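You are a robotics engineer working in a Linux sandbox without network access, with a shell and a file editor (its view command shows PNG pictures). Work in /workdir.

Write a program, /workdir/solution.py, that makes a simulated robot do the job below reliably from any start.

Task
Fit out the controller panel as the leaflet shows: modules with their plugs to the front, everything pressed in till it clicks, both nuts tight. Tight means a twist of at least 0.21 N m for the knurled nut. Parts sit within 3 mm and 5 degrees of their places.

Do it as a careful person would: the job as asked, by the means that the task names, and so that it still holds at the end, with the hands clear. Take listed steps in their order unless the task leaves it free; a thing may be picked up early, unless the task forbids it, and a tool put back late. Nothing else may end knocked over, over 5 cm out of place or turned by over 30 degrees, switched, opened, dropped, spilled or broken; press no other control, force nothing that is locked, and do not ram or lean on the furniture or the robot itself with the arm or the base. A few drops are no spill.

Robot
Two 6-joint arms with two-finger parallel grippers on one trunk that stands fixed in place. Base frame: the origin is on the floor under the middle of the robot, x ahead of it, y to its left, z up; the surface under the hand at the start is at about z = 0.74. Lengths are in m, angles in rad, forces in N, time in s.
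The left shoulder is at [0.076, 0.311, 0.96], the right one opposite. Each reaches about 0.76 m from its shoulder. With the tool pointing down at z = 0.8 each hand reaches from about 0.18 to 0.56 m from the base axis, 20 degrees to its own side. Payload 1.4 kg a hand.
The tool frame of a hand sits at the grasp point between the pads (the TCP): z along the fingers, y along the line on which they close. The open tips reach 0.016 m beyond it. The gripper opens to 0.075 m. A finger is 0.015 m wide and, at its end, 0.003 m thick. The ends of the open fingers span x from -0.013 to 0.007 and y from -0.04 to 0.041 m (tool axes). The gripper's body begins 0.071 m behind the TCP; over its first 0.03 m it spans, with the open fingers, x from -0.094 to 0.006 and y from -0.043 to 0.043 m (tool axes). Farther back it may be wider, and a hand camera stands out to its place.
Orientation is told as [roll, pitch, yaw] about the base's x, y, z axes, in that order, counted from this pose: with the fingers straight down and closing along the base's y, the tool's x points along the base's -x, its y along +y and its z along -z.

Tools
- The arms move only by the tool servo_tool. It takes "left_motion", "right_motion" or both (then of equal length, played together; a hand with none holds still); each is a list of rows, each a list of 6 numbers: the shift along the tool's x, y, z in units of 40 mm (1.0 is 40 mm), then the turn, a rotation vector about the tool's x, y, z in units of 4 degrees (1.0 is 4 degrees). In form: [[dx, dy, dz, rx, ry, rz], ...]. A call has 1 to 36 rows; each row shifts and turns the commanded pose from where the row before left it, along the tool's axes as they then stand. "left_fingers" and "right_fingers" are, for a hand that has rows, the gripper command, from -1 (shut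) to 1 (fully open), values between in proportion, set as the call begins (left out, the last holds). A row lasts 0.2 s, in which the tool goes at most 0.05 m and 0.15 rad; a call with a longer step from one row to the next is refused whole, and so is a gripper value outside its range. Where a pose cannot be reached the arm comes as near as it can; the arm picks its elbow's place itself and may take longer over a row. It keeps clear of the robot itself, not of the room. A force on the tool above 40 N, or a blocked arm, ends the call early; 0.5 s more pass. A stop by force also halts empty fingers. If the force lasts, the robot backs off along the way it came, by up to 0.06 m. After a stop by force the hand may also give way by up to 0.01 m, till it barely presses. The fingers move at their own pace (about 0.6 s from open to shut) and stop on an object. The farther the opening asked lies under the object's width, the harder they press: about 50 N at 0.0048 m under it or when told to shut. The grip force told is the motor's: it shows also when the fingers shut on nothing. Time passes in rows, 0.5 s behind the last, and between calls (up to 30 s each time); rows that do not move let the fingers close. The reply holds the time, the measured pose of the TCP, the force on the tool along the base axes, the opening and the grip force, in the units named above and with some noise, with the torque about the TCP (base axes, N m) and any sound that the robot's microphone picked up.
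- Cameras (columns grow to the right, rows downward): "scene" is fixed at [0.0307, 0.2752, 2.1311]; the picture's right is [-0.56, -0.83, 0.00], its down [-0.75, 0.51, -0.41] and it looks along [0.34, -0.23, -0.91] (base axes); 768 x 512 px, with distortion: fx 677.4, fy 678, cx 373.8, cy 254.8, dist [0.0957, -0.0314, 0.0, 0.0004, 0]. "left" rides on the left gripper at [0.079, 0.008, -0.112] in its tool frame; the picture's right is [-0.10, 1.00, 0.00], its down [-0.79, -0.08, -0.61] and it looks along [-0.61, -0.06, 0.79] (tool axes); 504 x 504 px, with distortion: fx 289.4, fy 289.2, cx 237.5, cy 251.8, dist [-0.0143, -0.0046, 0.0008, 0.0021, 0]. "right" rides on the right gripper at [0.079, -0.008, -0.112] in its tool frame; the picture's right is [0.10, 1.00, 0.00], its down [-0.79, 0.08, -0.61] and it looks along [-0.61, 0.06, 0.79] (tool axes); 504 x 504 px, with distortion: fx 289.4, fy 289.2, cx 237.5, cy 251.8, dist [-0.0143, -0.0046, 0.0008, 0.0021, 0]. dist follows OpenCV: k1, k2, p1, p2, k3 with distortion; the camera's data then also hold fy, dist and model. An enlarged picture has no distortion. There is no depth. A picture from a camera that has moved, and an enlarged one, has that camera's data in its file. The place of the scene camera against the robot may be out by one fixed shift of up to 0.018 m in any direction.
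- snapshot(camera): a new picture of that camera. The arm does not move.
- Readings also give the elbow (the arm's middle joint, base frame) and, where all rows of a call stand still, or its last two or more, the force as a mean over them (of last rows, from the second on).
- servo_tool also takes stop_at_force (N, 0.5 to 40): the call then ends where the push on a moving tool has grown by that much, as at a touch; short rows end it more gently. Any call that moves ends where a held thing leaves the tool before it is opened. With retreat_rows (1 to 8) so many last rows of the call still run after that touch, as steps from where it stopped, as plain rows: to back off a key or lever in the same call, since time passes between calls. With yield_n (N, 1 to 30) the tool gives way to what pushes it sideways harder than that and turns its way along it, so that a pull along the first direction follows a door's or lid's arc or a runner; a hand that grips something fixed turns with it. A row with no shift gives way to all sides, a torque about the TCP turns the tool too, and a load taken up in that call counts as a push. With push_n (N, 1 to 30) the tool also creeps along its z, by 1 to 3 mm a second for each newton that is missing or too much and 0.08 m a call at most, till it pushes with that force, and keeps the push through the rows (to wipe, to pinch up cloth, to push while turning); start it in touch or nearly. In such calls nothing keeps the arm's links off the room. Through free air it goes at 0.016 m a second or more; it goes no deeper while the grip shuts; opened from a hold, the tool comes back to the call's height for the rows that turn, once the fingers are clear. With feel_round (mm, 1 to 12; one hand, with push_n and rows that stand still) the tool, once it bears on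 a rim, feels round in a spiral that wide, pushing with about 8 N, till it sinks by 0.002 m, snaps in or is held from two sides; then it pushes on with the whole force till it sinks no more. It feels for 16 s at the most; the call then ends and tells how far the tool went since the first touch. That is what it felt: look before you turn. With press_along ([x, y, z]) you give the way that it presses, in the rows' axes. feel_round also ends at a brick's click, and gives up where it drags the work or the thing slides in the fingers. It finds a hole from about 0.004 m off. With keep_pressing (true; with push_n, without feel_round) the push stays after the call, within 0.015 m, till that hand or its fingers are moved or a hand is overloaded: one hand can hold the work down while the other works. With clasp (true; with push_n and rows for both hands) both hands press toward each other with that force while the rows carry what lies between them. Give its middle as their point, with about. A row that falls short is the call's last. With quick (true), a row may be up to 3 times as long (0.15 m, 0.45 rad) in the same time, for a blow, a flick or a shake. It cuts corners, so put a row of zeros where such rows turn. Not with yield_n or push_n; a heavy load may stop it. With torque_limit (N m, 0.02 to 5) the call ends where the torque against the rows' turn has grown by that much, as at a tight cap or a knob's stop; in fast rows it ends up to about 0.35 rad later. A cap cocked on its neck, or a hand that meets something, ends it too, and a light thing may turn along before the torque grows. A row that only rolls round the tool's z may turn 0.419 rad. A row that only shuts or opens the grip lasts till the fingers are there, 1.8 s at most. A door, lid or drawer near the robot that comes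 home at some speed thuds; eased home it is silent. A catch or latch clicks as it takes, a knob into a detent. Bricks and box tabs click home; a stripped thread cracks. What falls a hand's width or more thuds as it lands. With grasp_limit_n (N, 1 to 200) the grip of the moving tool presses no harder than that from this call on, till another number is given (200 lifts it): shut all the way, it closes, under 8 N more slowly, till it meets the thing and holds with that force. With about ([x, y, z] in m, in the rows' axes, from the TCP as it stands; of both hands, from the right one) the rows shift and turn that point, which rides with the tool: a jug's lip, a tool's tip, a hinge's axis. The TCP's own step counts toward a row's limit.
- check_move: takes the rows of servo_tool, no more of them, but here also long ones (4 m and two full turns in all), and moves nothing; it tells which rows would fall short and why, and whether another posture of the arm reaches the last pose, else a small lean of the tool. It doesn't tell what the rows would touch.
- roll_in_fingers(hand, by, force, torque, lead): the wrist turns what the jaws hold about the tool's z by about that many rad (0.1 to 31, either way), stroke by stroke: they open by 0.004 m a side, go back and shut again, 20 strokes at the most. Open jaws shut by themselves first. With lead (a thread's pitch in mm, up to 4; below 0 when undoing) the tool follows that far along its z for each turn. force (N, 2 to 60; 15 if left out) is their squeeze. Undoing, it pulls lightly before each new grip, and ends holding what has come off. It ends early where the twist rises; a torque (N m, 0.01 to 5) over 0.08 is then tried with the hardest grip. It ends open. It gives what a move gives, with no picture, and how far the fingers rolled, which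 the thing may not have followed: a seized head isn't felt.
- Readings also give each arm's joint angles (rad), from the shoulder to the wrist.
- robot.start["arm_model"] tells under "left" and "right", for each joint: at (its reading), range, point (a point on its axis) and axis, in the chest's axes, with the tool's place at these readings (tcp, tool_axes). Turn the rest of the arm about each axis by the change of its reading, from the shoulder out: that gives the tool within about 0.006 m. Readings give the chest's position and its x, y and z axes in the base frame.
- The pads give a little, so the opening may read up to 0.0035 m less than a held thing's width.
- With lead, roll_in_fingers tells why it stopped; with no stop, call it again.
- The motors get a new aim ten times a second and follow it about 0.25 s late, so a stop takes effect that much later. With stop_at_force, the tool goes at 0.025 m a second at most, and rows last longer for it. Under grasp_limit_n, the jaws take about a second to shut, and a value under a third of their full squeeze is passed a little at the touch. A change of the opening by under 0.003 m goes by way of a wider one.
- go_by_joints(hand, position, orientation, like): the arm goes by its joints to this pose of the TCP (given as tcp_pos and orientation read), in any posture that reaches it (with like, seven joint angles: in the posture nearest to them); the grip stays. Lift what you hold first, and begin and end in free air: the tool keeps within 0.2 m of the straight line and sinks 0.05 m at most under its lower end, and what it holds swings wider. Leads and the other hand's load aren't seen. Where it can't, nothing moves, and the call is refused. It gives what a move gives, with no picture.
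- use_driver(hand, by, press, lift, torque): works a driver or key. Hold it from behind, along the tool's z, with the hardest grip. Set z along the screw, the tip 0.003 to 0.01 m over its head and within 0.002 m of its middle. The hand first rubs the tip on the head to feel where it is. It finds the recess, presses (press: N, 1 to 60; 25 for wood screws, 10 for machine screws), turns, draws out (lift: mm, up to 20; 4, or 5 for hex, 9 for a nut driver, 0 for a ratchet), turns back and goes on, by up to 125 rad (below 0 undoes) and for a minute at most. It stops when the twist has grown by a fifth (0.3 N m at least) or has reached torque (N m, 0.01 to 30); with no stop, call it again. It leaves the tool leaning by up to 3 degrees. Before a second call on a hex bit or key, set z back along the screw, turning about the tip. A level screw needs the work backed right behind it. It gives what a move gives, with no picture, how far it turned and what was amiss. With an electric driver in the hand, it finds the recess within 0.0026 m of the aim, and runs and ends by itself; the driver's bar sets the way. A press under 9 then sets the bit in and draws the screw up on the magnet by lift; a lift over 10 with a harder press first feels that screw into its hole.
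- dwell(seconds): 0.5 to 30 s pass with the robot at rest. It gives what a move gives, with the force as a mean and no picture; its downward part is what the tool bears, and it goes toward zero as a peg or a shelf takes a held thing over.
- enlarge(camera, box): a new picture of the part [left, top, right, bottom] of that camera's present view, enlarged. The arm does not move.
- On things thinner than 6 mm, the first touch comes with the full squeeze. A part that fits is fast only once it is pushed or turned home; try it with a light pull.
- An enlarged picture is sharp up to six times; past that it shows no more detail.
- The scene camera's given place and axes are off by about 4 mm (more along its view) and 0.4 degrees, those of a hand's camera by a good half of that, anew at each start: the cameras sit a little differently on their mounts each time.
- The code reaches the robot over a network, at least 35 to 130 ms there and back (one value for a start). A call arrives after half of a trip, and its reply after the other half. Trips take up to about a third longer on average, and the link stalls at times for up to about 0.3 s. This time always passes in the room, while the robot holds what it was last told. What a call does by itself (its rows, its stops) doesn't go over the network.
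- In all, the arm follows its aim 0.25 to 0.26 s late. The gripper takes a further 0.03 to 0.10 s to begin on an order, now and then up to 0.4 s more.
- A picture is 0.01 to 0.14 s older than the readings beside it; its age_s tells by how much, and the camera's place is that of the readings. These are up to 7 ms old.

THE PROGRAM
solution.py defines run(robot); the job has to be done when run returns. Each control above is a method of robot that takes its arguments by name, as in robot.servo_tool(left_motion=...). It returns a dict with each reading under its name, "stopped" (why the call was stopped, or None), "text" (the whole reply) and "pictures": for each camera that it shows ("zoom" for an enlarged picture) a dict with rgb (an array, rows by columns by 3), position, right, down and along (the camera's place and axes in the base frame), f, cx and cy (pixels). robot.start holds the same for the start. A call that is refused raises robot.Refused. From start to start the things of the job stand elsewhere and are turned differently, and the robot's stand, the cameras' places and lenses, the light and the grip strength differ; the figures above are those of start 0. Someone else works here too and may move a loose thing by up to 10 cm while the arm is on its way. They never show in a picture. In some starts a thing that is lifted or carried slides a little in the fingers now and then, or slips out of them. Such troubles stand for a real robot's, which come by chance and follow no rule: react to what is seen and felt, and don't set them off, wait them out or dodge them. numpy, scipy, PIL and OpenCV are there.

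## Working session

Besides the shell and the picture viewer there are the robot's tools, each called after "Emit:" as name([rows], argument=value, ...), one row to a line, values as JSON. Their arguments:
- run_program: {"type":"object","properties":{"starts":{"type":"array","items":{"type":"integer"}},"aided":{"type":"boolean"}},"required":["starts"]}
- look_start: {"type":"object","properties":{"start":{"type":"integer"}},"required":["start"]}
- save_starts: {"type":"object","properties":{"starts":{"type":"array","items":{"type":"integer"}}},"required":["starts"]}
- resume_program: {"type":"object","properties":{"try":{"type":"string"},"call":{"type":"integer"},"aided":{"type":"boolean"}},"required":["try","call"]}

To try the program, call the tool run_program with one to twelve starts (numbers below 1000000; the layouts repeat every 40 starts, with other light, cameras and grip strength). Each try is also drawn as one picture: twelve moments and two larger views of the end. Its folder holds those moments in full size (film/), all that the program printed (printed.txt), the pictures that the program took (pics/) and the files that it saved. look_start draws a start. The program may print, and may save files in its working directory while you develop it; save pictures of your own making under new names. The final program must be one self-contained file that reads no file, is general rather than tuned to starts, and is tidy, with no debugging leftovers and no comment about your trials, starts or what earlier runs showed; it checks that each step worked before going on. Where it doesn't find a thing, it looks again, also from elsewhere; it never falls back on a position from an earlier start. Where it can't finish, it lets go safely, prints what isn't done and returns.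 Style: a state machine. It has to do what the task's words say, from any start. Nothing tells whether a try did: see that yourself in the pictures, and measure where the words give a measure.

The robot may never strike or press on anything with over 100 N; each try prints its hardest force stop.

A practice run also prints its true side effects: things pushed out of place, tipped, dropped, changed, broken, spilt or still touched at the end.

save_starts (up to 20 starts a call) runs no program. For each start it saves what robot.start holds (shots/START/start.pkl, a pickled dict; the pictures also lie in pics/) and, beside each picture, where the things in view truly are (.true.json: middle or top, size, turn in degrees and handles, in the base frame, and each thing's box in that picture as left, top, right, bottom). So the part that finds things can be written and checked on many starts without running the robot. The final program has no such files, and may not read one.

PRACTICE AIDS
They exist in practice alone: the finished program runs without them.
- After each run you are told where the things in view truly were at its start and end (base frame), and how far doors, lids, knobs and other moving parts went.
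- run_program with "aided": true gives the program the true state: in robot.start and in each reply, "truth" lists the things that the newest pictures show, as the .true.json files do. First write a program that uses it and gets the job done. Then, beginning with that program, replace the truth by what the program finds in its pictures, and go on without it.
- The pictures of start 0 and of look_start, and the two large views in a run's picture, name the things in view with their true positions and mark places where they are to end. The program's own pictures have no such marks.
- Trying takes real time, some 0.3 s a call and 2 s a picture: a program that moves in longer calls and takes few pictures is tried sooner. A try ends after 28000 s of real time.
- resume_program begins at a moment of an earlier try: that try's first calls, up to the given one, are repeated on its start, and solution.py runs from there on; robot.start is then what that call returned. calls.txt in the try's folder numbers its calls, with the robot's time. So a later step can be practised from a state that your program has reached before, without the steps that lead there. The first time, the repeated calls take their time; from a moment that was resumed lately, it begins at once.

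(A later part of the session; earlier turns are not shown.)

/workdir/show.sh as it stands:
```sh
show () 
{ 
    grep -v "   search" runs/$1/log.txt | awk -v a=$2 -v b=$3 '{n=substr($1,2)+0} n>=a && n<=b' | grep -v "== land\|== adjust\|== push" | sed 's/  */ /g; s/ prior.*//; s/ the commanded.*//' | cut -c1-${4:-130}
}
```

View /workdir/v/a.png

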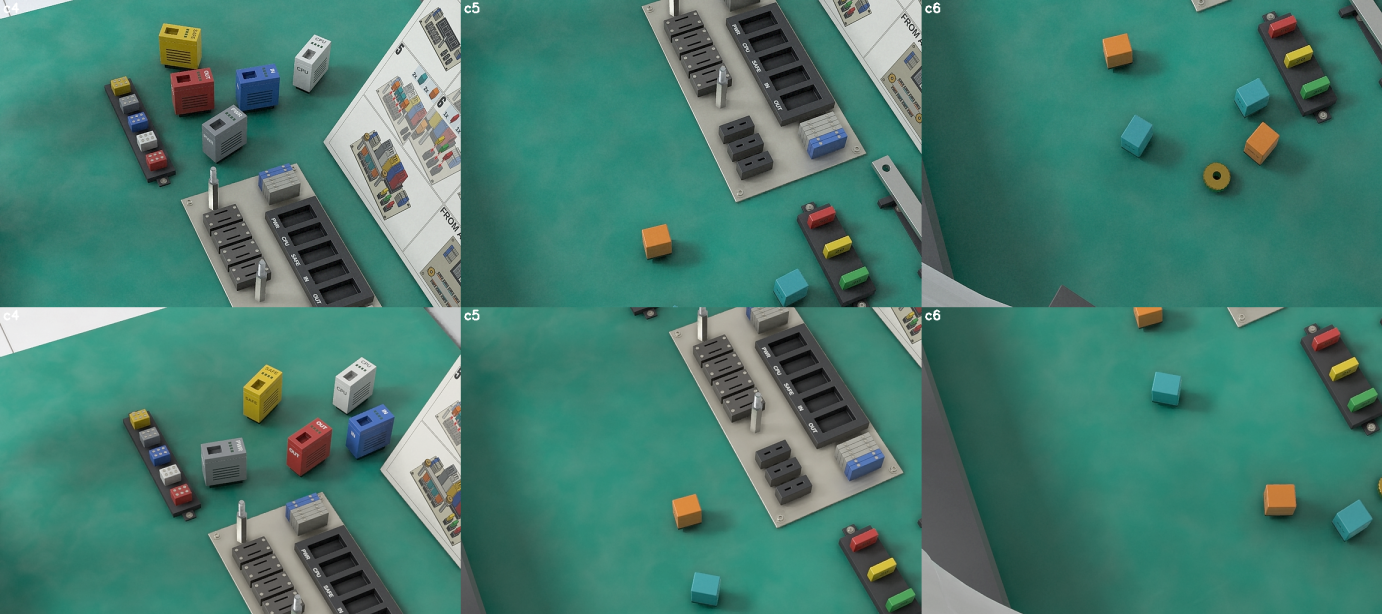

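```bash
cd /workdir && python seq.py '(fuse)' 013_start0 013_start11 013_start8 013_start9| cut -c1-200 | grep -A12 "^start0 \(green\|red\)\|start11" | head -40; python seq.py relay 013_start11 013_start14 013_start9 013_start8 | cut -c1-220
```

```text
start0 green fuse : 
   pick@1110 (R20 to -0 seat dz 0) hov . . PUSH@1124 SNAP r21/19.6N off[0.6 0.1 -0.2 0.1 -0.9 -0. ] fitted
start0 red fuse : 
   pick@1131 (R19 to -0 seat dz 0) hov . PUSH@1143 SNAP r21/19.6N off[0.9 1.1 -0.9 1.7 -0.5 0.6] fitted
start11 yellow fuse : 
   pick@583 (R20 to 1 seat dz 0) hov . PUSH@595 SNAP r20/19.2N off[0.1 -0.1 0.7 0.1 -1.5 -0.2] fitted
start11 green fuse : 
   pick@602 (R20 to 0 seat dz 0) hov . . PUSH@616 SNAP r20/19.2N off[0.6 -0. -0.3 -0.1 -0.7 -0. ] fitted
start11 red fuse : 
   pick@623 (R19 to 0 seat dz 0) hov . . PUSH@637 SNAP r19/19.6N off[0.6 -0.1 -0.6 -0.3 -0.1 -0.2] fitted
start8 yellow fuse : 
   pick@392 (R21 to -0 seat dz 0) hov . . PUSH@406 SNAP r21/19.0N off[0. -0. 0.9 -0. -1.7 -0.3] fitted
start8 green fuse : 
   pick@413 (R21 to -0 seat dz 0) hov . PUSH@425 SNAP r21/19.3N off[0.5 0.1 -0.2 0.3 -0.7 0. ] fitted
start8 red fuse : 
   pick@432 (R21 to -0 seat dz 0) hov . . PUSH@446 SNAP r21/19.2N off[0.9 1.2 -0.9 1.8 -0.7 0.7] fitted
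start9 yellow fuse : 
   pick@493 (R21 to -0 seat dz 0) hov . PUSH@505 SNAP r20/19.6N off[0.2 -0.1 0.5 0.1 -1. -0.3] fitted
start9 green fuse : 
   pick@512 (R21 to -0 seat dz 0) hov . PUSH@524 SNAP r20/19.6N off[0.6 0. -0.3 0. -0.6 0. ] fitted
start9 red fuse : 
start11 orange relay : 
   pick@468 (L34 to 0 seat dz 0) hov . PUSH@480 l34/13.7N l33/13.7N off[0.9 0.1 1. 0.4 -1.6 0.1] 
    PRESS@488 SNAP l14/20.6N off[0.1 -0.2 0.1 -0.8 -1.1 -0.2] fitted
start11 teal relay : 
   pick@498 (R53 to 91 seat dz 0) hov . . . PUSH@514 !blk (R52 to 91 seat dz 0) hov . . back_off@526 hov . . PUSH@536 r52/12.5N SNAP r52/12.5N off[-0.6 1. -0.2 0.4 0.2 0.8] fitted 
   pick@545 (R49 to 90 seat dz 0) hov . PUSH@557 SNAP r53/13.0N off[-0.4 -0.7 0.9 0.9 2.3 -0.5] fitted
start11 orange relay : 
   pick@564 (R46 to 90 seat dz 0) hov . PUSH@576 SNAP r46/14.4N off[-0.1 -0.3 -0. -0.7 0.1 0. ] fitted
start14 orange relay : look_around@535 find 
   pick@568 (R51 to -0 seat dz 0) hov . PUSH@580 !blk (R51 to -0 seat dz 0) hov . . PUSH@592 !blk (R52 to -0 seat dz 0) hov . . PUSH@604 !blk (R52 to -0 seat dz 0) hov . PUSH@614 r51/12.7N SNAP r50/12.7N off[0.6 0.2 0.8 
start14 teal relay : 
   pick@623 (R54 to 90 seat dz 0) hov . PUSH@635 r54/13.6N SNAP r54/13.6N off[-0.3 -0.1 -0.2 -0.4 0.1 0.3] fitted look_around@644 find look_around@661 look_around@665 look_around@669 look_around@673 look_around@677 look_
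start14 orange relay : 
   pick@691 
   pick@698 (R62 to 90 seat dz 2) hov . PUSH@710 SNAP r61/13.6N off[-0.3 0.9 -0.1 -0.2 0.1 -0.4] fitted
start9 orange relay : 
   pick@410 (L34 to -0 seat dz 0) hov . PUSH@422 SNAP l34/13.4N off[0.2 0.1 -0.4 0.2 0.5 -0.2] fitted
start9 teal relay : 
   pick@430 (R52 to 90 seat dz 0) hov . . . PUSH@446 SNAP r51/13.0N off[-0.3 0.9 0.3 -2.9 0.3 0. ] fitted 
   pick@453 (R48 to 90 seat dz 0) hov . PUSH@466 r51/13.4N SNAP off[-0.4 0. 1.3 2. -1.2 -0.7] fitted
start9 orange relay : 
   pick@474 (R43 to 90 seat dz 0) hov . PUSH@486 SNAP r45/14.9N off[-0.1 0.1 -0.1 -1. -0.6 0. ] fitted
start8 orange relay : 
   pick@312 (L26 to -90 seat dz 0) hov . PUSH@324 SNAP l25/19.6N off[-0.2 -0.5 0.3 -2. -0.5 -0.2] fitted
start8 teal relay : 
   pick@332 (R53 to 90 seat dz 0) hov . PUSH@344 SNAP r53/12.3N off[-0.3 0.3 0.3 -0.3 -0.8 -0. ] fitted 
   pick@351 (R43 to 90 seat dz 0) hov . . PUSH@365 SNAP r45/14.0N off[0.1 -0.1 -0.2 -1.1 -1.3 0.3] fitted
start8 orange relay : 
   pick@372 (R41 to 90 seat dz 0) hov . PUSH@385 SNAP r39/15.2N off[0. -0. -0. 0.5 -0.2 0.4] fitted
```

```bash
cd /workdir && python seq.py 'relay' 013_start0 013_start7 013_start5 013_start13 013_start3 013_start2| cut -c1-200 | grep -v "PUSH@[0-9]* SNAP [lr][0-9]*/[0-9.]*N off\[[^]]*\] fitted *$" | head -50; . ./show.sh; show 013_start14 530 568 150 | grep -v "== carry\|== approach\|== choose\|== plan" | head -12;  show 013_start14 640 690 150 | grep -v "== carry\|== approach\|== choose\|== plan" | head -30
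```

```text
start0 orange relay : 
   pick@850 (L39 to -90 seat dz 0) hov . PUSH@862 l39/19.6N off[-0.1 0.3 1.8 -0.1 6.7 0.7] 
    PRESS@868 l20/20.6N l21/20.6N off[-1.8 -0.5 2.7 -0. 12.1 -1. ] 
start0 teal relay : 
   pick@899 (L34 to -90 seat dz 0) hov . PUSH@911 l34/19.6N off[-0.3 1.5 6.5 7.3 -0.8 -0.2] 
   pick@939 (R51 to 90 seat dz 0) hov . . PUSH@953 r51/14.6N off[-0.9 -12.4 -1.8 -8.1 0.4 0.8] 
   pick@962 SNAP (L37 to -90 seat dz 0) hov . PUSH@974 l37/19.6N l37/19.6N off[1.4 3.9 -3.6 10.9 0.2 -1.5] 
    PRESS@982 !F40 
    PRESS@989 l23/20.6N l21/20.6N off[1.4 3.9 -3.6 10.9 0.2 -1.5] look_around@997 find 
   pick@1012 set_down look_around@1028 
   pick@1033 set_down 
start0 orange relay : 
start7 orange relay : 
start7 teal relay : 
   pick@537 (R55 to 90 seat dz 0) hov . PUSH@549 r56/11.7N SNAP r55/11.7N off[-0.3 -0.2 0.1 0. 0.3 -0.2] fitted look_around@558 
   pick@562 look_around@564 look_around@568 find 
   pick@594 set_down !left look_around@613 
start7 orange relay : 
start5 orange relay : 
start5 teal relay : 
   pick@356 (R45 to 89 seat dz 0) hov . PUSH@368 r46/13.6N off[-0.3 -4.2 -3.1 -5.4 -0.3 0.4] 
start5 orange relay : 
start13 orange relay : 
start13 teal relay : 
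   pick@921 (R50 to 90 seat dz 0) hov . . PUSH@935 r52/14.0N SNAP r51/14.0N off[-0.3 -0.1 -3.9 -0.3 0. 0.1] fitted 
   pick@944 (R42 to 90 seat dz 0) hov . . PUSH@958 r46/15.9N SNAP r46/15.9N off[-0.2 0.2 0.3 0.6 -0.1 -0.3] fitted
start13 orange relay : 
start3 orange relay : 
   pick@593 (L35 to -0 seat dz 0) hov . PUSH@605 l35/16.3N SNAP l35/16.3N off[0.3 0.2 -0.3 0.1 -0.1 0.2] fitted
start3 teal relay : 
   pick@615 (R51 to 90 seat dz 0) hov . PUSH@627 r52/12.5N SNAP r52/12.5N off[-0.2 -0.2 0.9 0.6 -2.1 0.2] fitted 
   pick@636 (R44 to 90 seat dz 0) hov . PUSH@648 r45/14.3N SNAP r44/14.3N off[-0.3 0.5 -0.1 -0.7 -0.7 -1.2] fitted
start3 orange relay : look_around@657 
   pick@661 (R61 to -0 seat dz 0) hov . . PUSH@675 r60/10.7N r60/10.7N off[-0.6 -0.1 4.7 2. 3.3 1.5] 
    PRESS@683 SNAP l25/20.6N off[0.9 -0.4 0.1 -2.2 -1.3 -0.7] fitted
start2 orange relay : 
start2 teal relay : 
   pick@390 (L40 to -90 seat dz 0) hov . PUSH@403 l40/19.6N off[-4. -0.9 -0.5 -0.3 0.4 -0.6] look_around@409 find 
start2 orange relay : 
[532 851s] == check yellow plug
[533 851s] fit#239 panel 0.79/319 d [-1.6 0.8 1.9 -0.1 0. 0. ]
[533 851s] fit#240 yellow plug 0.94/91 d [ 1.1 -0. 0.3 -0.4 -0.4 -0.7]
[533 851s] off seat [ 1.1 -0. 0.3 -0.4 -0.4 -0.7]
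[533 851s] == fitted yellow plug
[533 851s] left lean 20 from -99 to -90 tip [-0. -4. 20.] skew 0 seat dz 0 cost 0.0
[535 857s] fit#241 orange relay 0.01/51 d [-0.4 0.3 -0.1 0. 0. 0. ]
[535 857s] == look_around orange relay
[537 861s] fit#242 panel 0.90/274 d [ 1.1 -3.7 1.6 -0.4 -0.2 -0.1]
[537 861s] orange relay None
[537 861s] == find orange relay
[545 866s] orange relay [ 436. -330. 740. -0. -0. 155.] | orange relay None
[641 1043s] == check teal relay
[642 1043s] fit#296 panel 0.79/480 d [-0.7 0.6 0.9 0.1 0.1 0.3]
[642 1043s] fit#297 teal relay 0.72/100 d [-0.3 -0.1 -0.2 -0.4 0.1 0.3]
[642 1043s] off seat [-0.3 -0.1 -0.2 -0.4 0.1 0.3]
[642 1043s] == fitted teal relay
[642 1043s] right lean 50 from 56 to 90 tip [-0. -5. 20.] skew 0 seat dz 0 cost 1.1
[644 1048s] fit#298 teal relay 0.00/0 d [0. 0. 0. 0. 0. 0.]
[644 1048s] == look_around teal relay
[646 1052s] fit#299 panel 0.90/61 d [-0.9 -5.4 -4.7 -0.5 0.3 -0.2]
[646 1052s] teal relay None
[646 1052s] == find teal relay
[654 1057s] teal relay None
[654 1057s] == tour teal relay
[656 1064s] fit#300 panel 0.82/196 d [-3.3 1.9 -5. 0.7 0.3 -0.2]
[659 1070s] fit#301 panel 0.83/229 d [-2.7 -1.5 -2.1 -0.3 -0.1 0.3]
[659 1070s] teal relay [ 383. -178. 740. -0. 0. 148.]
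[659 1070s] right lean 50 from 58 to 90 tip [-0. -5. 20.] skew 0 seat dz 0 cost 1.1
[661 1076s] fit#302 teal relay 0.00/0 d [0. 0. 0. 0. 0. 0.]
[661 1076s] == look_around teal relay
[663 1080s] fit#303 panel 0.92/35 d [ 0.5 1.1 0.8 0.1 -0.1 0. ]
[663 1080s] teal relay [ 384. -177. 740. -0. -0. 145.]
[663 1080s] right lean 50 from 55 to 90 tip [-0. -5. 20.] skew 0 seat dz 0 cost 1.1
[665 1085s] fit#304 teal relay 0.00/0 d [0. 0. 0. 0. 0. 0.]
[665 1085s] == look_around teal relay
[667 1089s] fit#305 panel 0.92/41 d [-0. 0.4 0.2 0. -0. 0. ]
[667 1089s] teal relay [ 384. -177. 740. -0. -0. 142.]
[667 1089s] right lean 45 from 52 to 90 tip [-0. -3. 20.] skew 0 seat dz 0 cost 1.2
[669 1093s] fit#306 teal relay 0.00/0 d [0. 0. 0. 0. 0. 0.]
[669 1093s] == look_around teal relay
[671 1097s] fit#307 panel 0.91/45 d [ 0.9 -0.8 -0.3 0. -0. -0.1]
```

```bash
cd /workdir; ls; wc -l src/*
```

```text
an10.py
an11.py
an12.py
an13.py
an14.py
an15.py
an16.py
an17.py
an18.py
an19.py
an2.py
an3.py
an4.py
an5.py
an6.py
an7.py
an8.py
an9.py
ana1.py
ba0.py
ba1.py
ba2.py
ba3.py
bal.py
build.py
dev.py
devtail.py
e1.py
e2.py
ed.py
fake.py
feas.py
fing0.py
fing1.py
kin.py
lg.sh
lib0.py
lib1.py
mont.py
ov.py
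pics
plan.py
plan_f.py
plan_keep.py
plot.py
pm0.py
pm1.py
pm2.py
pm3.py
runs
sd0.py
sd1.py
sd2.py
seq.py
shots
show.sh
sid.py
sid2.py
solution.py
src
src_011
start0
starts.py
sv.py
sv2.py
t1.py
t2.py
t3.py
t4.py
t5.py
t6.py
t7.py
t8.py
tb.py
v
x1.py
x2.py
x3.py
xcommon.py
   120 src/a_geo.py
   362 src/b_vis.py
   220 src/c_parts.py
   261 src/d_arm.py
   288 src/e_hand.py
   167 src/f_find.py
   224 src/g_plan.py
   521 src/h_job.py
  2163 total
```

```bash
cd /workdir; cat src/a_geo.py src/d_arm.py
```

```text
import collections
import contextlib
import dataclasses
import functools
import itertools

import cv2
import numpy as np
from scipy import ndimage
from scipy.spatial import ConvexHull
from scipy.spatial.transform import Rotation

MM = 1e-3
DEG = np.pi / 180
TABLE_Z = 0.74
UP = np.array([0.0, 0.0, 1.0])
TOOL_DOWN = np.diag([-1.0, 1.0, -1.0])
HANDS = ("left", "right")


# ---------------------------------------------------------------- poses

def unit(v):
    v = np.asarray(v, float)
    return v / np.maximum(np.linalg.norm(v, axis=-1, keepdims=True), 1e-12)


def turn(rotvec):
    return cv2.Rodrigues(np.asarray(rotvec, float))[0]


def turn_of(R):
    return Rotation.from_matrix(R).as_rotvec()


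def turned_about(axis, angle, v):
    angle = np.asarray(angle)[..., None]
    along = (v @ axis)[..., None] * axis
    return along + (v - along) * np.cos(angle) + np.cross(axis, v) * np.sin(angle)


def angle_about(axis, u, v):
    """The turn about the axis that takes u toward v."""
    return np.arctan2(np.cross(u, v) @ axis, (u * v).sum(-1) - (u @ axis) * (v @ axis))


def turn_between(u, v):
    axis = unit(np.cross(u, v))
    return axis * angle_about(axis, u, v)


def frame(p=(0, 0, 0), R=None):
    T = np.eye(4)
    T[:3, 3] = p
    if R is not None:
        T[:3, :3] = R
    return T


def shift(x=0.0, y=0.0, z=0.0):
    """A shift given in millimetres."""
    return frame(np.array([x, y, z]) * MM)


def yawed(angle):
    return frame(R=turn(UP * angle))


def leaning(yaw, lean):
    """Tool turn with the closing line level and the tips leaning away from the camera."""
    return frame(R=turn(UP * yaw) @ turn([0, -lean, 0]) @ TOOL_DOWN)


def inv(T):
    return frame(-T[:3, :3].T @ T[:3, 3], T[:3, :3].T)


def apply(T, points):
    return np.asarray(points) @ T[:3, :3].T + T[:3, 3]


def nudged(T, step, pivot=None):
    """T shifted by step[:3] and turned by step[3:] about the pivot (outer axes)."""
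    pivot = T[:3, 3] if pivot is None else pivot
    R = turn(step[3:])
    return frame(pivot + step[:3] + R @ (T[:3, 3] - pivot), R @ T[:3, :3])


def gap(T, goal):
    """The step that nudges T onto the goal."""
    return np.r_[goal[:3, 3] - T[:3, 3], turn_of(goal[:3, :3] @ T[:3, :3].T)]


def between(T, goal, share):
    return nudged(T, gap(T, goal) * share)


def raised(T, height):
    return frame(UP * height) @ T


def yaw_of(T):
    return np.arctan2(T[1, 0] - T[0, 1], T[0, 0] + T[1, 1])


def tilt_of(T):
    return np.arccos(np.clip(T[2, 2], -1, 1))


def upward_axis(T):
    axis = np.abs(T[2, :3]).argmax()
    return tuple(np.eye(3)[axis] * np.sign(T[2, axis]))


def wrapped(angle, period=2 * np.pi):
    return (angle + period / 2) % period - period / 2


def ramp(x, low, high):
    return np.clip((x - low) / (high - low), 0, 1)


# ---------------------------------------------------------------- the arms

JOINTS = [0, 1, 3, 4, 5, 6]
STIFFNESS = np.array([80.0, 80.0, 80.0, 10.0, 10.0, 10.0])
FULL_OPENING = 75.0


class Chain:
    """The kinematics of one arm, for one posture or for many at a time."""

    def __init__(self, model, chest):
        self.zero = np.array(model["at"])[JOINTS]
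        self.low, self.high = np.array(model["range"])[JOINTS].T
        self.points = apply(chest, np.array(model["point"])[JOINTS])
        self.axes = unit(np.array(model["axis"])[JOINTS] @ chest[:3, :3].T)
        self.tool = chest @ frame(model["tcp"], Rotation.from_matrix(np.transpose(model["tool_axes"])).as_matrix())
        self.centre = self.points[5] + self.axes[5] * ((self.points[4] - self.points[5]) @ self.axes[5])
        self.straight = self.zero[2] - angle_about(self.axes[1], *np.diff(self.points[1:4], axis=0))
        self.twists = np.zeros((6, 4, 4))
        self.twists[:, :3, :3] = np.cross(np.eye(3), self.axes[:, None, :])
        self.twists[:, :3, 3] = np.cross(self.points, self.axes)

    def forward(self, q):
        """The tool's pose, a point on each joint's axis, and these axes."""
        angles = (q - self.zero)[..., None, None]
        steps = np.eye(4) + np.sin(angles) * self.twists + (1 - np.cos(angles)) * (self.twists @ self.twists)
        T = np.broadcast_to(np.eye(4), steps.shape[:-3] + (4, 4))
        points, axes = [], []
        for i in range(6):
            points.append(T[..., :3, :3] @ self.points[i] + T[..., :3, 3])
            axes.append(T[..., :3, :3] @ self.axes[i])
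            T = T @ steps[..., i, :, :]
        return T @ self.tool, np.stack(points, -2), np.stack(axes, -2)

    def pose(self, q):
        return self.forward(q)[0]

    def jacobian(self, q, point):
        _, points, axes = self.forward(q)
        return np.c_[np.cross(axes, point - points), axes].T

    def inverse(self, goals):
        """The postures with the elbow up that reach the goals, or that stretch toward them."""
        base, shoulder, elbow, wrist = self.points[:4]
        upright, across, _, _, hinge, spindle = self.axes
        moved = goals @ inv(self.tool)
        R = moved[..., :3, :3]
        centre = R @ self.centre + moved[..., :3, 3] - base
        swing = angle_about(upright, self.centre - base, centre)
        pointing = turned_about(upright, -swing, R @ spindle)
        side = np.sign(np.cross(hinge, spindle) @ across)
        nod = side * (np.arcsin(np.clip(pointing @ across, -1, 1)) - np.arcsin(spindle @ across))
        pitch = angle_about(across, turned_about(hinge, nod, spindle), pointing)
        level = (turned_about(upright, swing, across)[..., None, :] @ R)[..., 0, :]
        roll = angle_about(spindle, level, turned_about(hinge, -nod, across))
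        reach = (turned_about(upright, -swing, centre) + base - shoulder
                 - turned_about(across, pitch, self.centre - wrist))
        upper, lower = elbow - shoulder, wrist - elbow
        cosine = (((reach * reach).sum(-1) - upper @ upper - lower @ lower)
                  / (2 * np.linalg.norm(upper) * np.linalg.norm(lower)))
        fold = np.arccos(np.clip(cosine, -1, 1)) - angle_about(across, upper, lower)
        lift = angle_about(across, upper + turned_about(across, fold, lower), reach)
        middle = (self.low + self.high) / 2
        return middle + wrapped(self.zero + np.stack([swing, lift, fold, pitch - lift - fold, nod, roll], -1) - middle)

    def slack(self, q):
        """How far (rad) a posture is from the joints' ends and from a straight elbow."""
        return np.minimum(np.minimum(q - self.low, self.high - q).min(-1), (q[..., 2] - self.straight - 0.2) / 2)

    def levers(self, q):
        """How hard the arm's weight bears on each joint, in rough measure."""
        _, points, axes = self.forward(q)
        masses = np.stack([points[..., 2, :], points[..., 3, :], self.pose(q)[..., :3, 3]], -2)
        weights = np.array([[0, 0, 0], [1, 1.6, 0.5], [0, 1.6, 0.5], [0, 0, 2], [0, 0, 2], [0, 0, 2]])
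        arms = masses[..., None, :, :] - points[..., :, None, :]
        return (np.cross(axes[..., :, None, :], arms)[..., 2] * weights).sum(-1)


class Arm:
    """Drives one arm through its soft, sticky joints and tracks how far it truly lies from its readings."""

    def __init__(self, robot, side):
        self.robot, self.side = robot, side
        start = robot.start
        self.chain = Chain(start["arm_model"][side], frame(start["chest position"]))
        self.q = self.chain.zero
        self.sense = np.zeros(6)
        self.sounds = []
        self.take(start)
        self.aim = self.q.copy()
        self.adrift = False
        # For each joint: how far it rests from its aim, and how far it trails that aim when it moves.
        self.lag = np.c_[np.zeros(6), [5, 14, 10, 9, 7, 6]] * 1e-3
        self.lag_doubt = np.array([np.diag([8e-3, 0.4 * width]) ** 2 for width in self.lag[:, 1]])
        # The errors of the readings: each joint's offset, play and sag, then a shift of the whole arm.
        self.errors = np.zeros(21)
        self.doubt = np.diag(np.r_[[20, 25, 25, 50, 50, 50], [4, 1.5, 1.5, 2, 3, 3], [0, 15, 15, 30, 20, 0],
                                   [12, 12, 4]] * 1e-3) ** 2

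    def take(self, reply):
        """Notes the readings of a reply."""
        self.reply = reply
        self.sounds.append(str(reply.get("heard")))
        turned = Rotation.from_euler("xyz", self.reading("orientation")).as_matrix()
        q = self.chain.inverse(frame(self.reading("tcp_pos"), turned @ TOOL_DOWN))
        self.sense = np.clip(self.sense + (q - self.q) / 2.5e-3, -1, 1)
        self.q = q

    def reading(self, name):
        return np.array(self.reply[f"{self.side}_{name}"], float)

    def heard(self, sound):
        return any(sound in sounds for sounds in self.sounds)

    @property
    def opening(self):
        return float(self.reading("opening")) / MM

    def offsets(self, q, sense):
        offset, play, sag = self.errors[:18].reshape(3, 6)
        return offset + play * sense + sag * self.chain.levers(q)

    def pose_at(self, q, sense):
        return frame(self.errors[18:]) @ self.chain.pose(q + self.offsets(q, sense))

    @property
    def pose(self):
        """Where the tool truly is."""
        return self.pose_at(self.q, self.sense)

    def solve(self, goals, sense=0.0):
        """The readings at which the tool would truly be at the goals, or as near as the joints allow."""
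        true = self.chain.inverse(frame(-self.errors[18:]) @ goals)
        true[..., 2] = np.maximum(true[..., 2], self.chain.straight + 0.15)
        q = true - self.offsets(true - self.offsets(true, sense), sense)
        return np.clip(q, self.chain.low + 0.02, self.chain.high - 0.02)

    def slack(self, goals):
        """How easily the tool gets to the goals; below 0 where it doesn't."""
        return self.chain.slack(self.chain.inverse(frame(-self.errors[18:]) @ goals))

    def sensitivity(self, point):
        """How the errors move what the hand carries at this point."""
        jacobian = self.chain.jacobian(self.q + self.offsets(self.q, self.sense), point - self.errors[18:])
        return np.hstack([jacobian, jacobian * self.sense, jacobian * self.chain.levers(self.q), np.eye(6, 3)])

    def doubt_at(self, point):
        slopes = self.sensitivity(point)
        return slopes @ self.doubt @ slopes.T

    def correct(self, thing, fit, point):
        """Shares the gap between where a thing was expected and where it was seen between arm and thing."""
        seen = inv(self.pose) @ fit.pose
        own = apply(inv(thing.pose), point)
        slopes = self.sensitivity(point)
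        before = slopes @ self.doubt @ slopes.T + thing.doubt
        gain = self.doubt @ slopes.T @ np.linalg.inv(before)
        left = thing.doubt @ np.linalg.inv(before)
        miss = np.r_[apply(fit.pose, own) - point, gap(thing.pose, fit.pose)[3:]]
        thing.pose = nudged(thing.pose, left @ miss, point) if thing.loose else thing.pose
        for _ in range(3):
            now = self.pose @ seen
            self.errors -= gain @ np.r_[apply(now, own) - apply(thing.pose, own), gap(thing.pose, now)[3:]]
        self.doubt = self.doubt - gain @ (before - fit.doubt) @ gain.T
        if thing.loose:
            thing.pose = self.pose @ seen
            thing.doubt = thing.doubt - left @ (before - fit.doubt) @ left.T

    def bend(self, q, force, point, torque=(0, 0, 0)):
        """How far the aim must lie beyond a posture for the tool to push with this force at a point."""
        return self.chain.jacobian(q, point).T @ np.r_[force, torque] / STIFFNESS

    def leeway(self, q, aim):
        """How many times the way from a posture to an aim the arm bears without counting as blocked."""
        step = gap(self.chain.pose(q), self.chain.pose(aim))
        return 1 / max(np.linalg.norm(step[:3]) / 0.117, np.linalg.norm(step[3:]) / (18.6 * DEG), 1e-3)

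    def hardest(self, q, point):
        """The hardest push down that the arm gives at a point."""
        return 14 * min(self.leeway(q, q + self.bend(q, -15 * UP, point)), 1.4)

    def aims_for(self, postures):
        """Aims that lead the joints through the postures, each ahead by its joint's friction."""
        rest, width = self.lag.T
        lead = np.clip((self.aim - self.q - rest) / width, -1, 1)
        aims, last = [], self.q
        for q in postures:
            lead = np.clip(lead + (q - last) / 3e-3, -1, 1)
            aims.append(q + rest + width * lead)
            last = q
        return np.array(aims)

    def send(self, aims, opening=None, still=0, **options):
        """Plays the aims, one a row, in as few calls as may be."""
        rows, at = [], self.chain.pose(self.aim)
        for goal in self.chain.pose(np.reshape(aims, (-1, 6))):
            step = gap(at, goal)
            pieces = 1 + int(max(np.linalg.norm(step[:3]) / 0.048, np.linalg.norm(step[3:]) / 0.145))
            for piece in [between(at, goal, (i + 1) / pieces) for i in range(pieces)]:
                local = inv(at) @ piece
                rows.append(np.r_[local[:3, 3] / 0.04, turn_of(local[:3, :3]) / (4 * DEG)].tolist())
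                at = piece
        rows += [[0.0] * 6] * still
        if opening is not None:
            options[f"{self.side}_fingers"] = float(np.clip(2 * opening / FULL_OPENING - 1, -1, 1))
        before = self.q
        for first in range(0, len(rows), 36):
            self.take(self.robot.servo_tool(**{f"{self.side}_motion": rows[first:first + 36]}, **options))
            if self.reply["stopped"]:
                break
        self.aim = self.q.copy() if self.reply["stopped"] else np.reshape(aims, (-1, 6))[-1]
        self.adrift |= bool(self.reply["stopped"])
        travel = np.abs(self.q - before).sum()
        self.doubt[:6, :6] += np.diag([1, 1, 1, 2, 2, 2]) ** 2 * (0.6e-3 ** 2 + 2e-3 ** 2 * travel)
        self.doubt[18:, 18:] += np.eye(3) * (0.1e-3 ** 2 + 0.6e-3 ** 2 * travel)
        self.lag_doubt[:, 0, 0] += 0.5e-3 ** 2 + 4e-3 ** 2 * travel

    def glide(self, poses, speed=1.0, opening=None, still=0):
        """Moves through free air along the poses, easing in and out, and learns how the joints trail."""
        poses = [self.pose] + list(poses)
        fine = [self.pose]
        for a, b in zip(poses, poses[1:]):
            step = gap(a, b)
            pieces = 1 + int(max(np.linalg.norm(step[:3]) / 0.02, np.linalg.norm(step[3:]) / 0.1))
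            fine += [between(a, b, (i + 1) / pieces) for i in range(pieces)]
        path = self.solve(np.array(fine), self.sense)
        heading = np.clip(self.sense + (path[-1] - path[max(-3, -len(path))]) / 2.5e-3, -1, 1)
        path += np.linspace(0, 1, len(path))[:, None] * (self.offsets(self.q, self.sense) - self.offsets(self.q, heading))
        steps = np.array([gap(a, b) for a, b in zip(fine, fine[1:])])
        effort = np.maximum(np.linalg.norm(steps[:, :3], axis=1) / 0.04, np.linalg.norm(steps[:, 3:], axis=1) / 0.12)
        marks = np.r_[0, np.cumsum(effort + 1e-9)]
        count = int(np.ceil(marks[-1] / speed + 2 * min(1.0, 4 * marks[-1]) + 0.5))
        pace = np.minimum(np.minimum(np.arange(count) + 0.7, count - 0.6 - np.arange(count)), 2.0)
        at = np.cumsum(pace) / pace.sum() * marks[-1]
        postures = np.transpose([np.interp(at, marks, joint) for joint in path.T])
        tail = postures[-1] - np.vstack([self.q, postures])[max(-4, -count - 1)]
        self.send(self.aims_for(postures), opening, still)
        if not self.adrift:
            self.learn_lag(tail)
        elif not self.reply["stopped"]:
            self.anchor()

    def anchor(self):
        """A stop leaves the robot's aim a little off the readings: sets it to a known one again."""
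        pose = self.chain.pose(self.aim)
        orientation = Rotation.from_matrix(pose[:3, :3] @ TOOL_DOWN).as_euler("xyz")
        with contextlib.suppress(self.robot.Refused):
            self.take(self.robot.go_by_joints(hand=self.side, position=pose[:3, 3].tolist(),
                                              orientation=orientation.tolist(), like=np.insert(self.aim, 2, 0).tolist()))
            self.adrift = bool(self.reply["stopped"])

    def learn_lag(self, tail):
        for joint in np.flatnonzero(np.abs(tail) > 6e-3):
            row = np.array([1.0, np.sign(tail[joint])])
            doubt = self.lag_doubt[joint]
            gain = doubt @ row / (row @ doubt @ row + 2.5e-3 ** 2)
            self.lag[joint] += gain * np.clip(self.aim[joint] - self.q[joint] - row @ self.lag[joint], -0.02, 0.02)
            self.lag[joint, 1] = max(self.lag[joint, 1], 2e-3)
            self.lag_doubt[joint] = doubt - np.outer(gain, row @ doubt)
```

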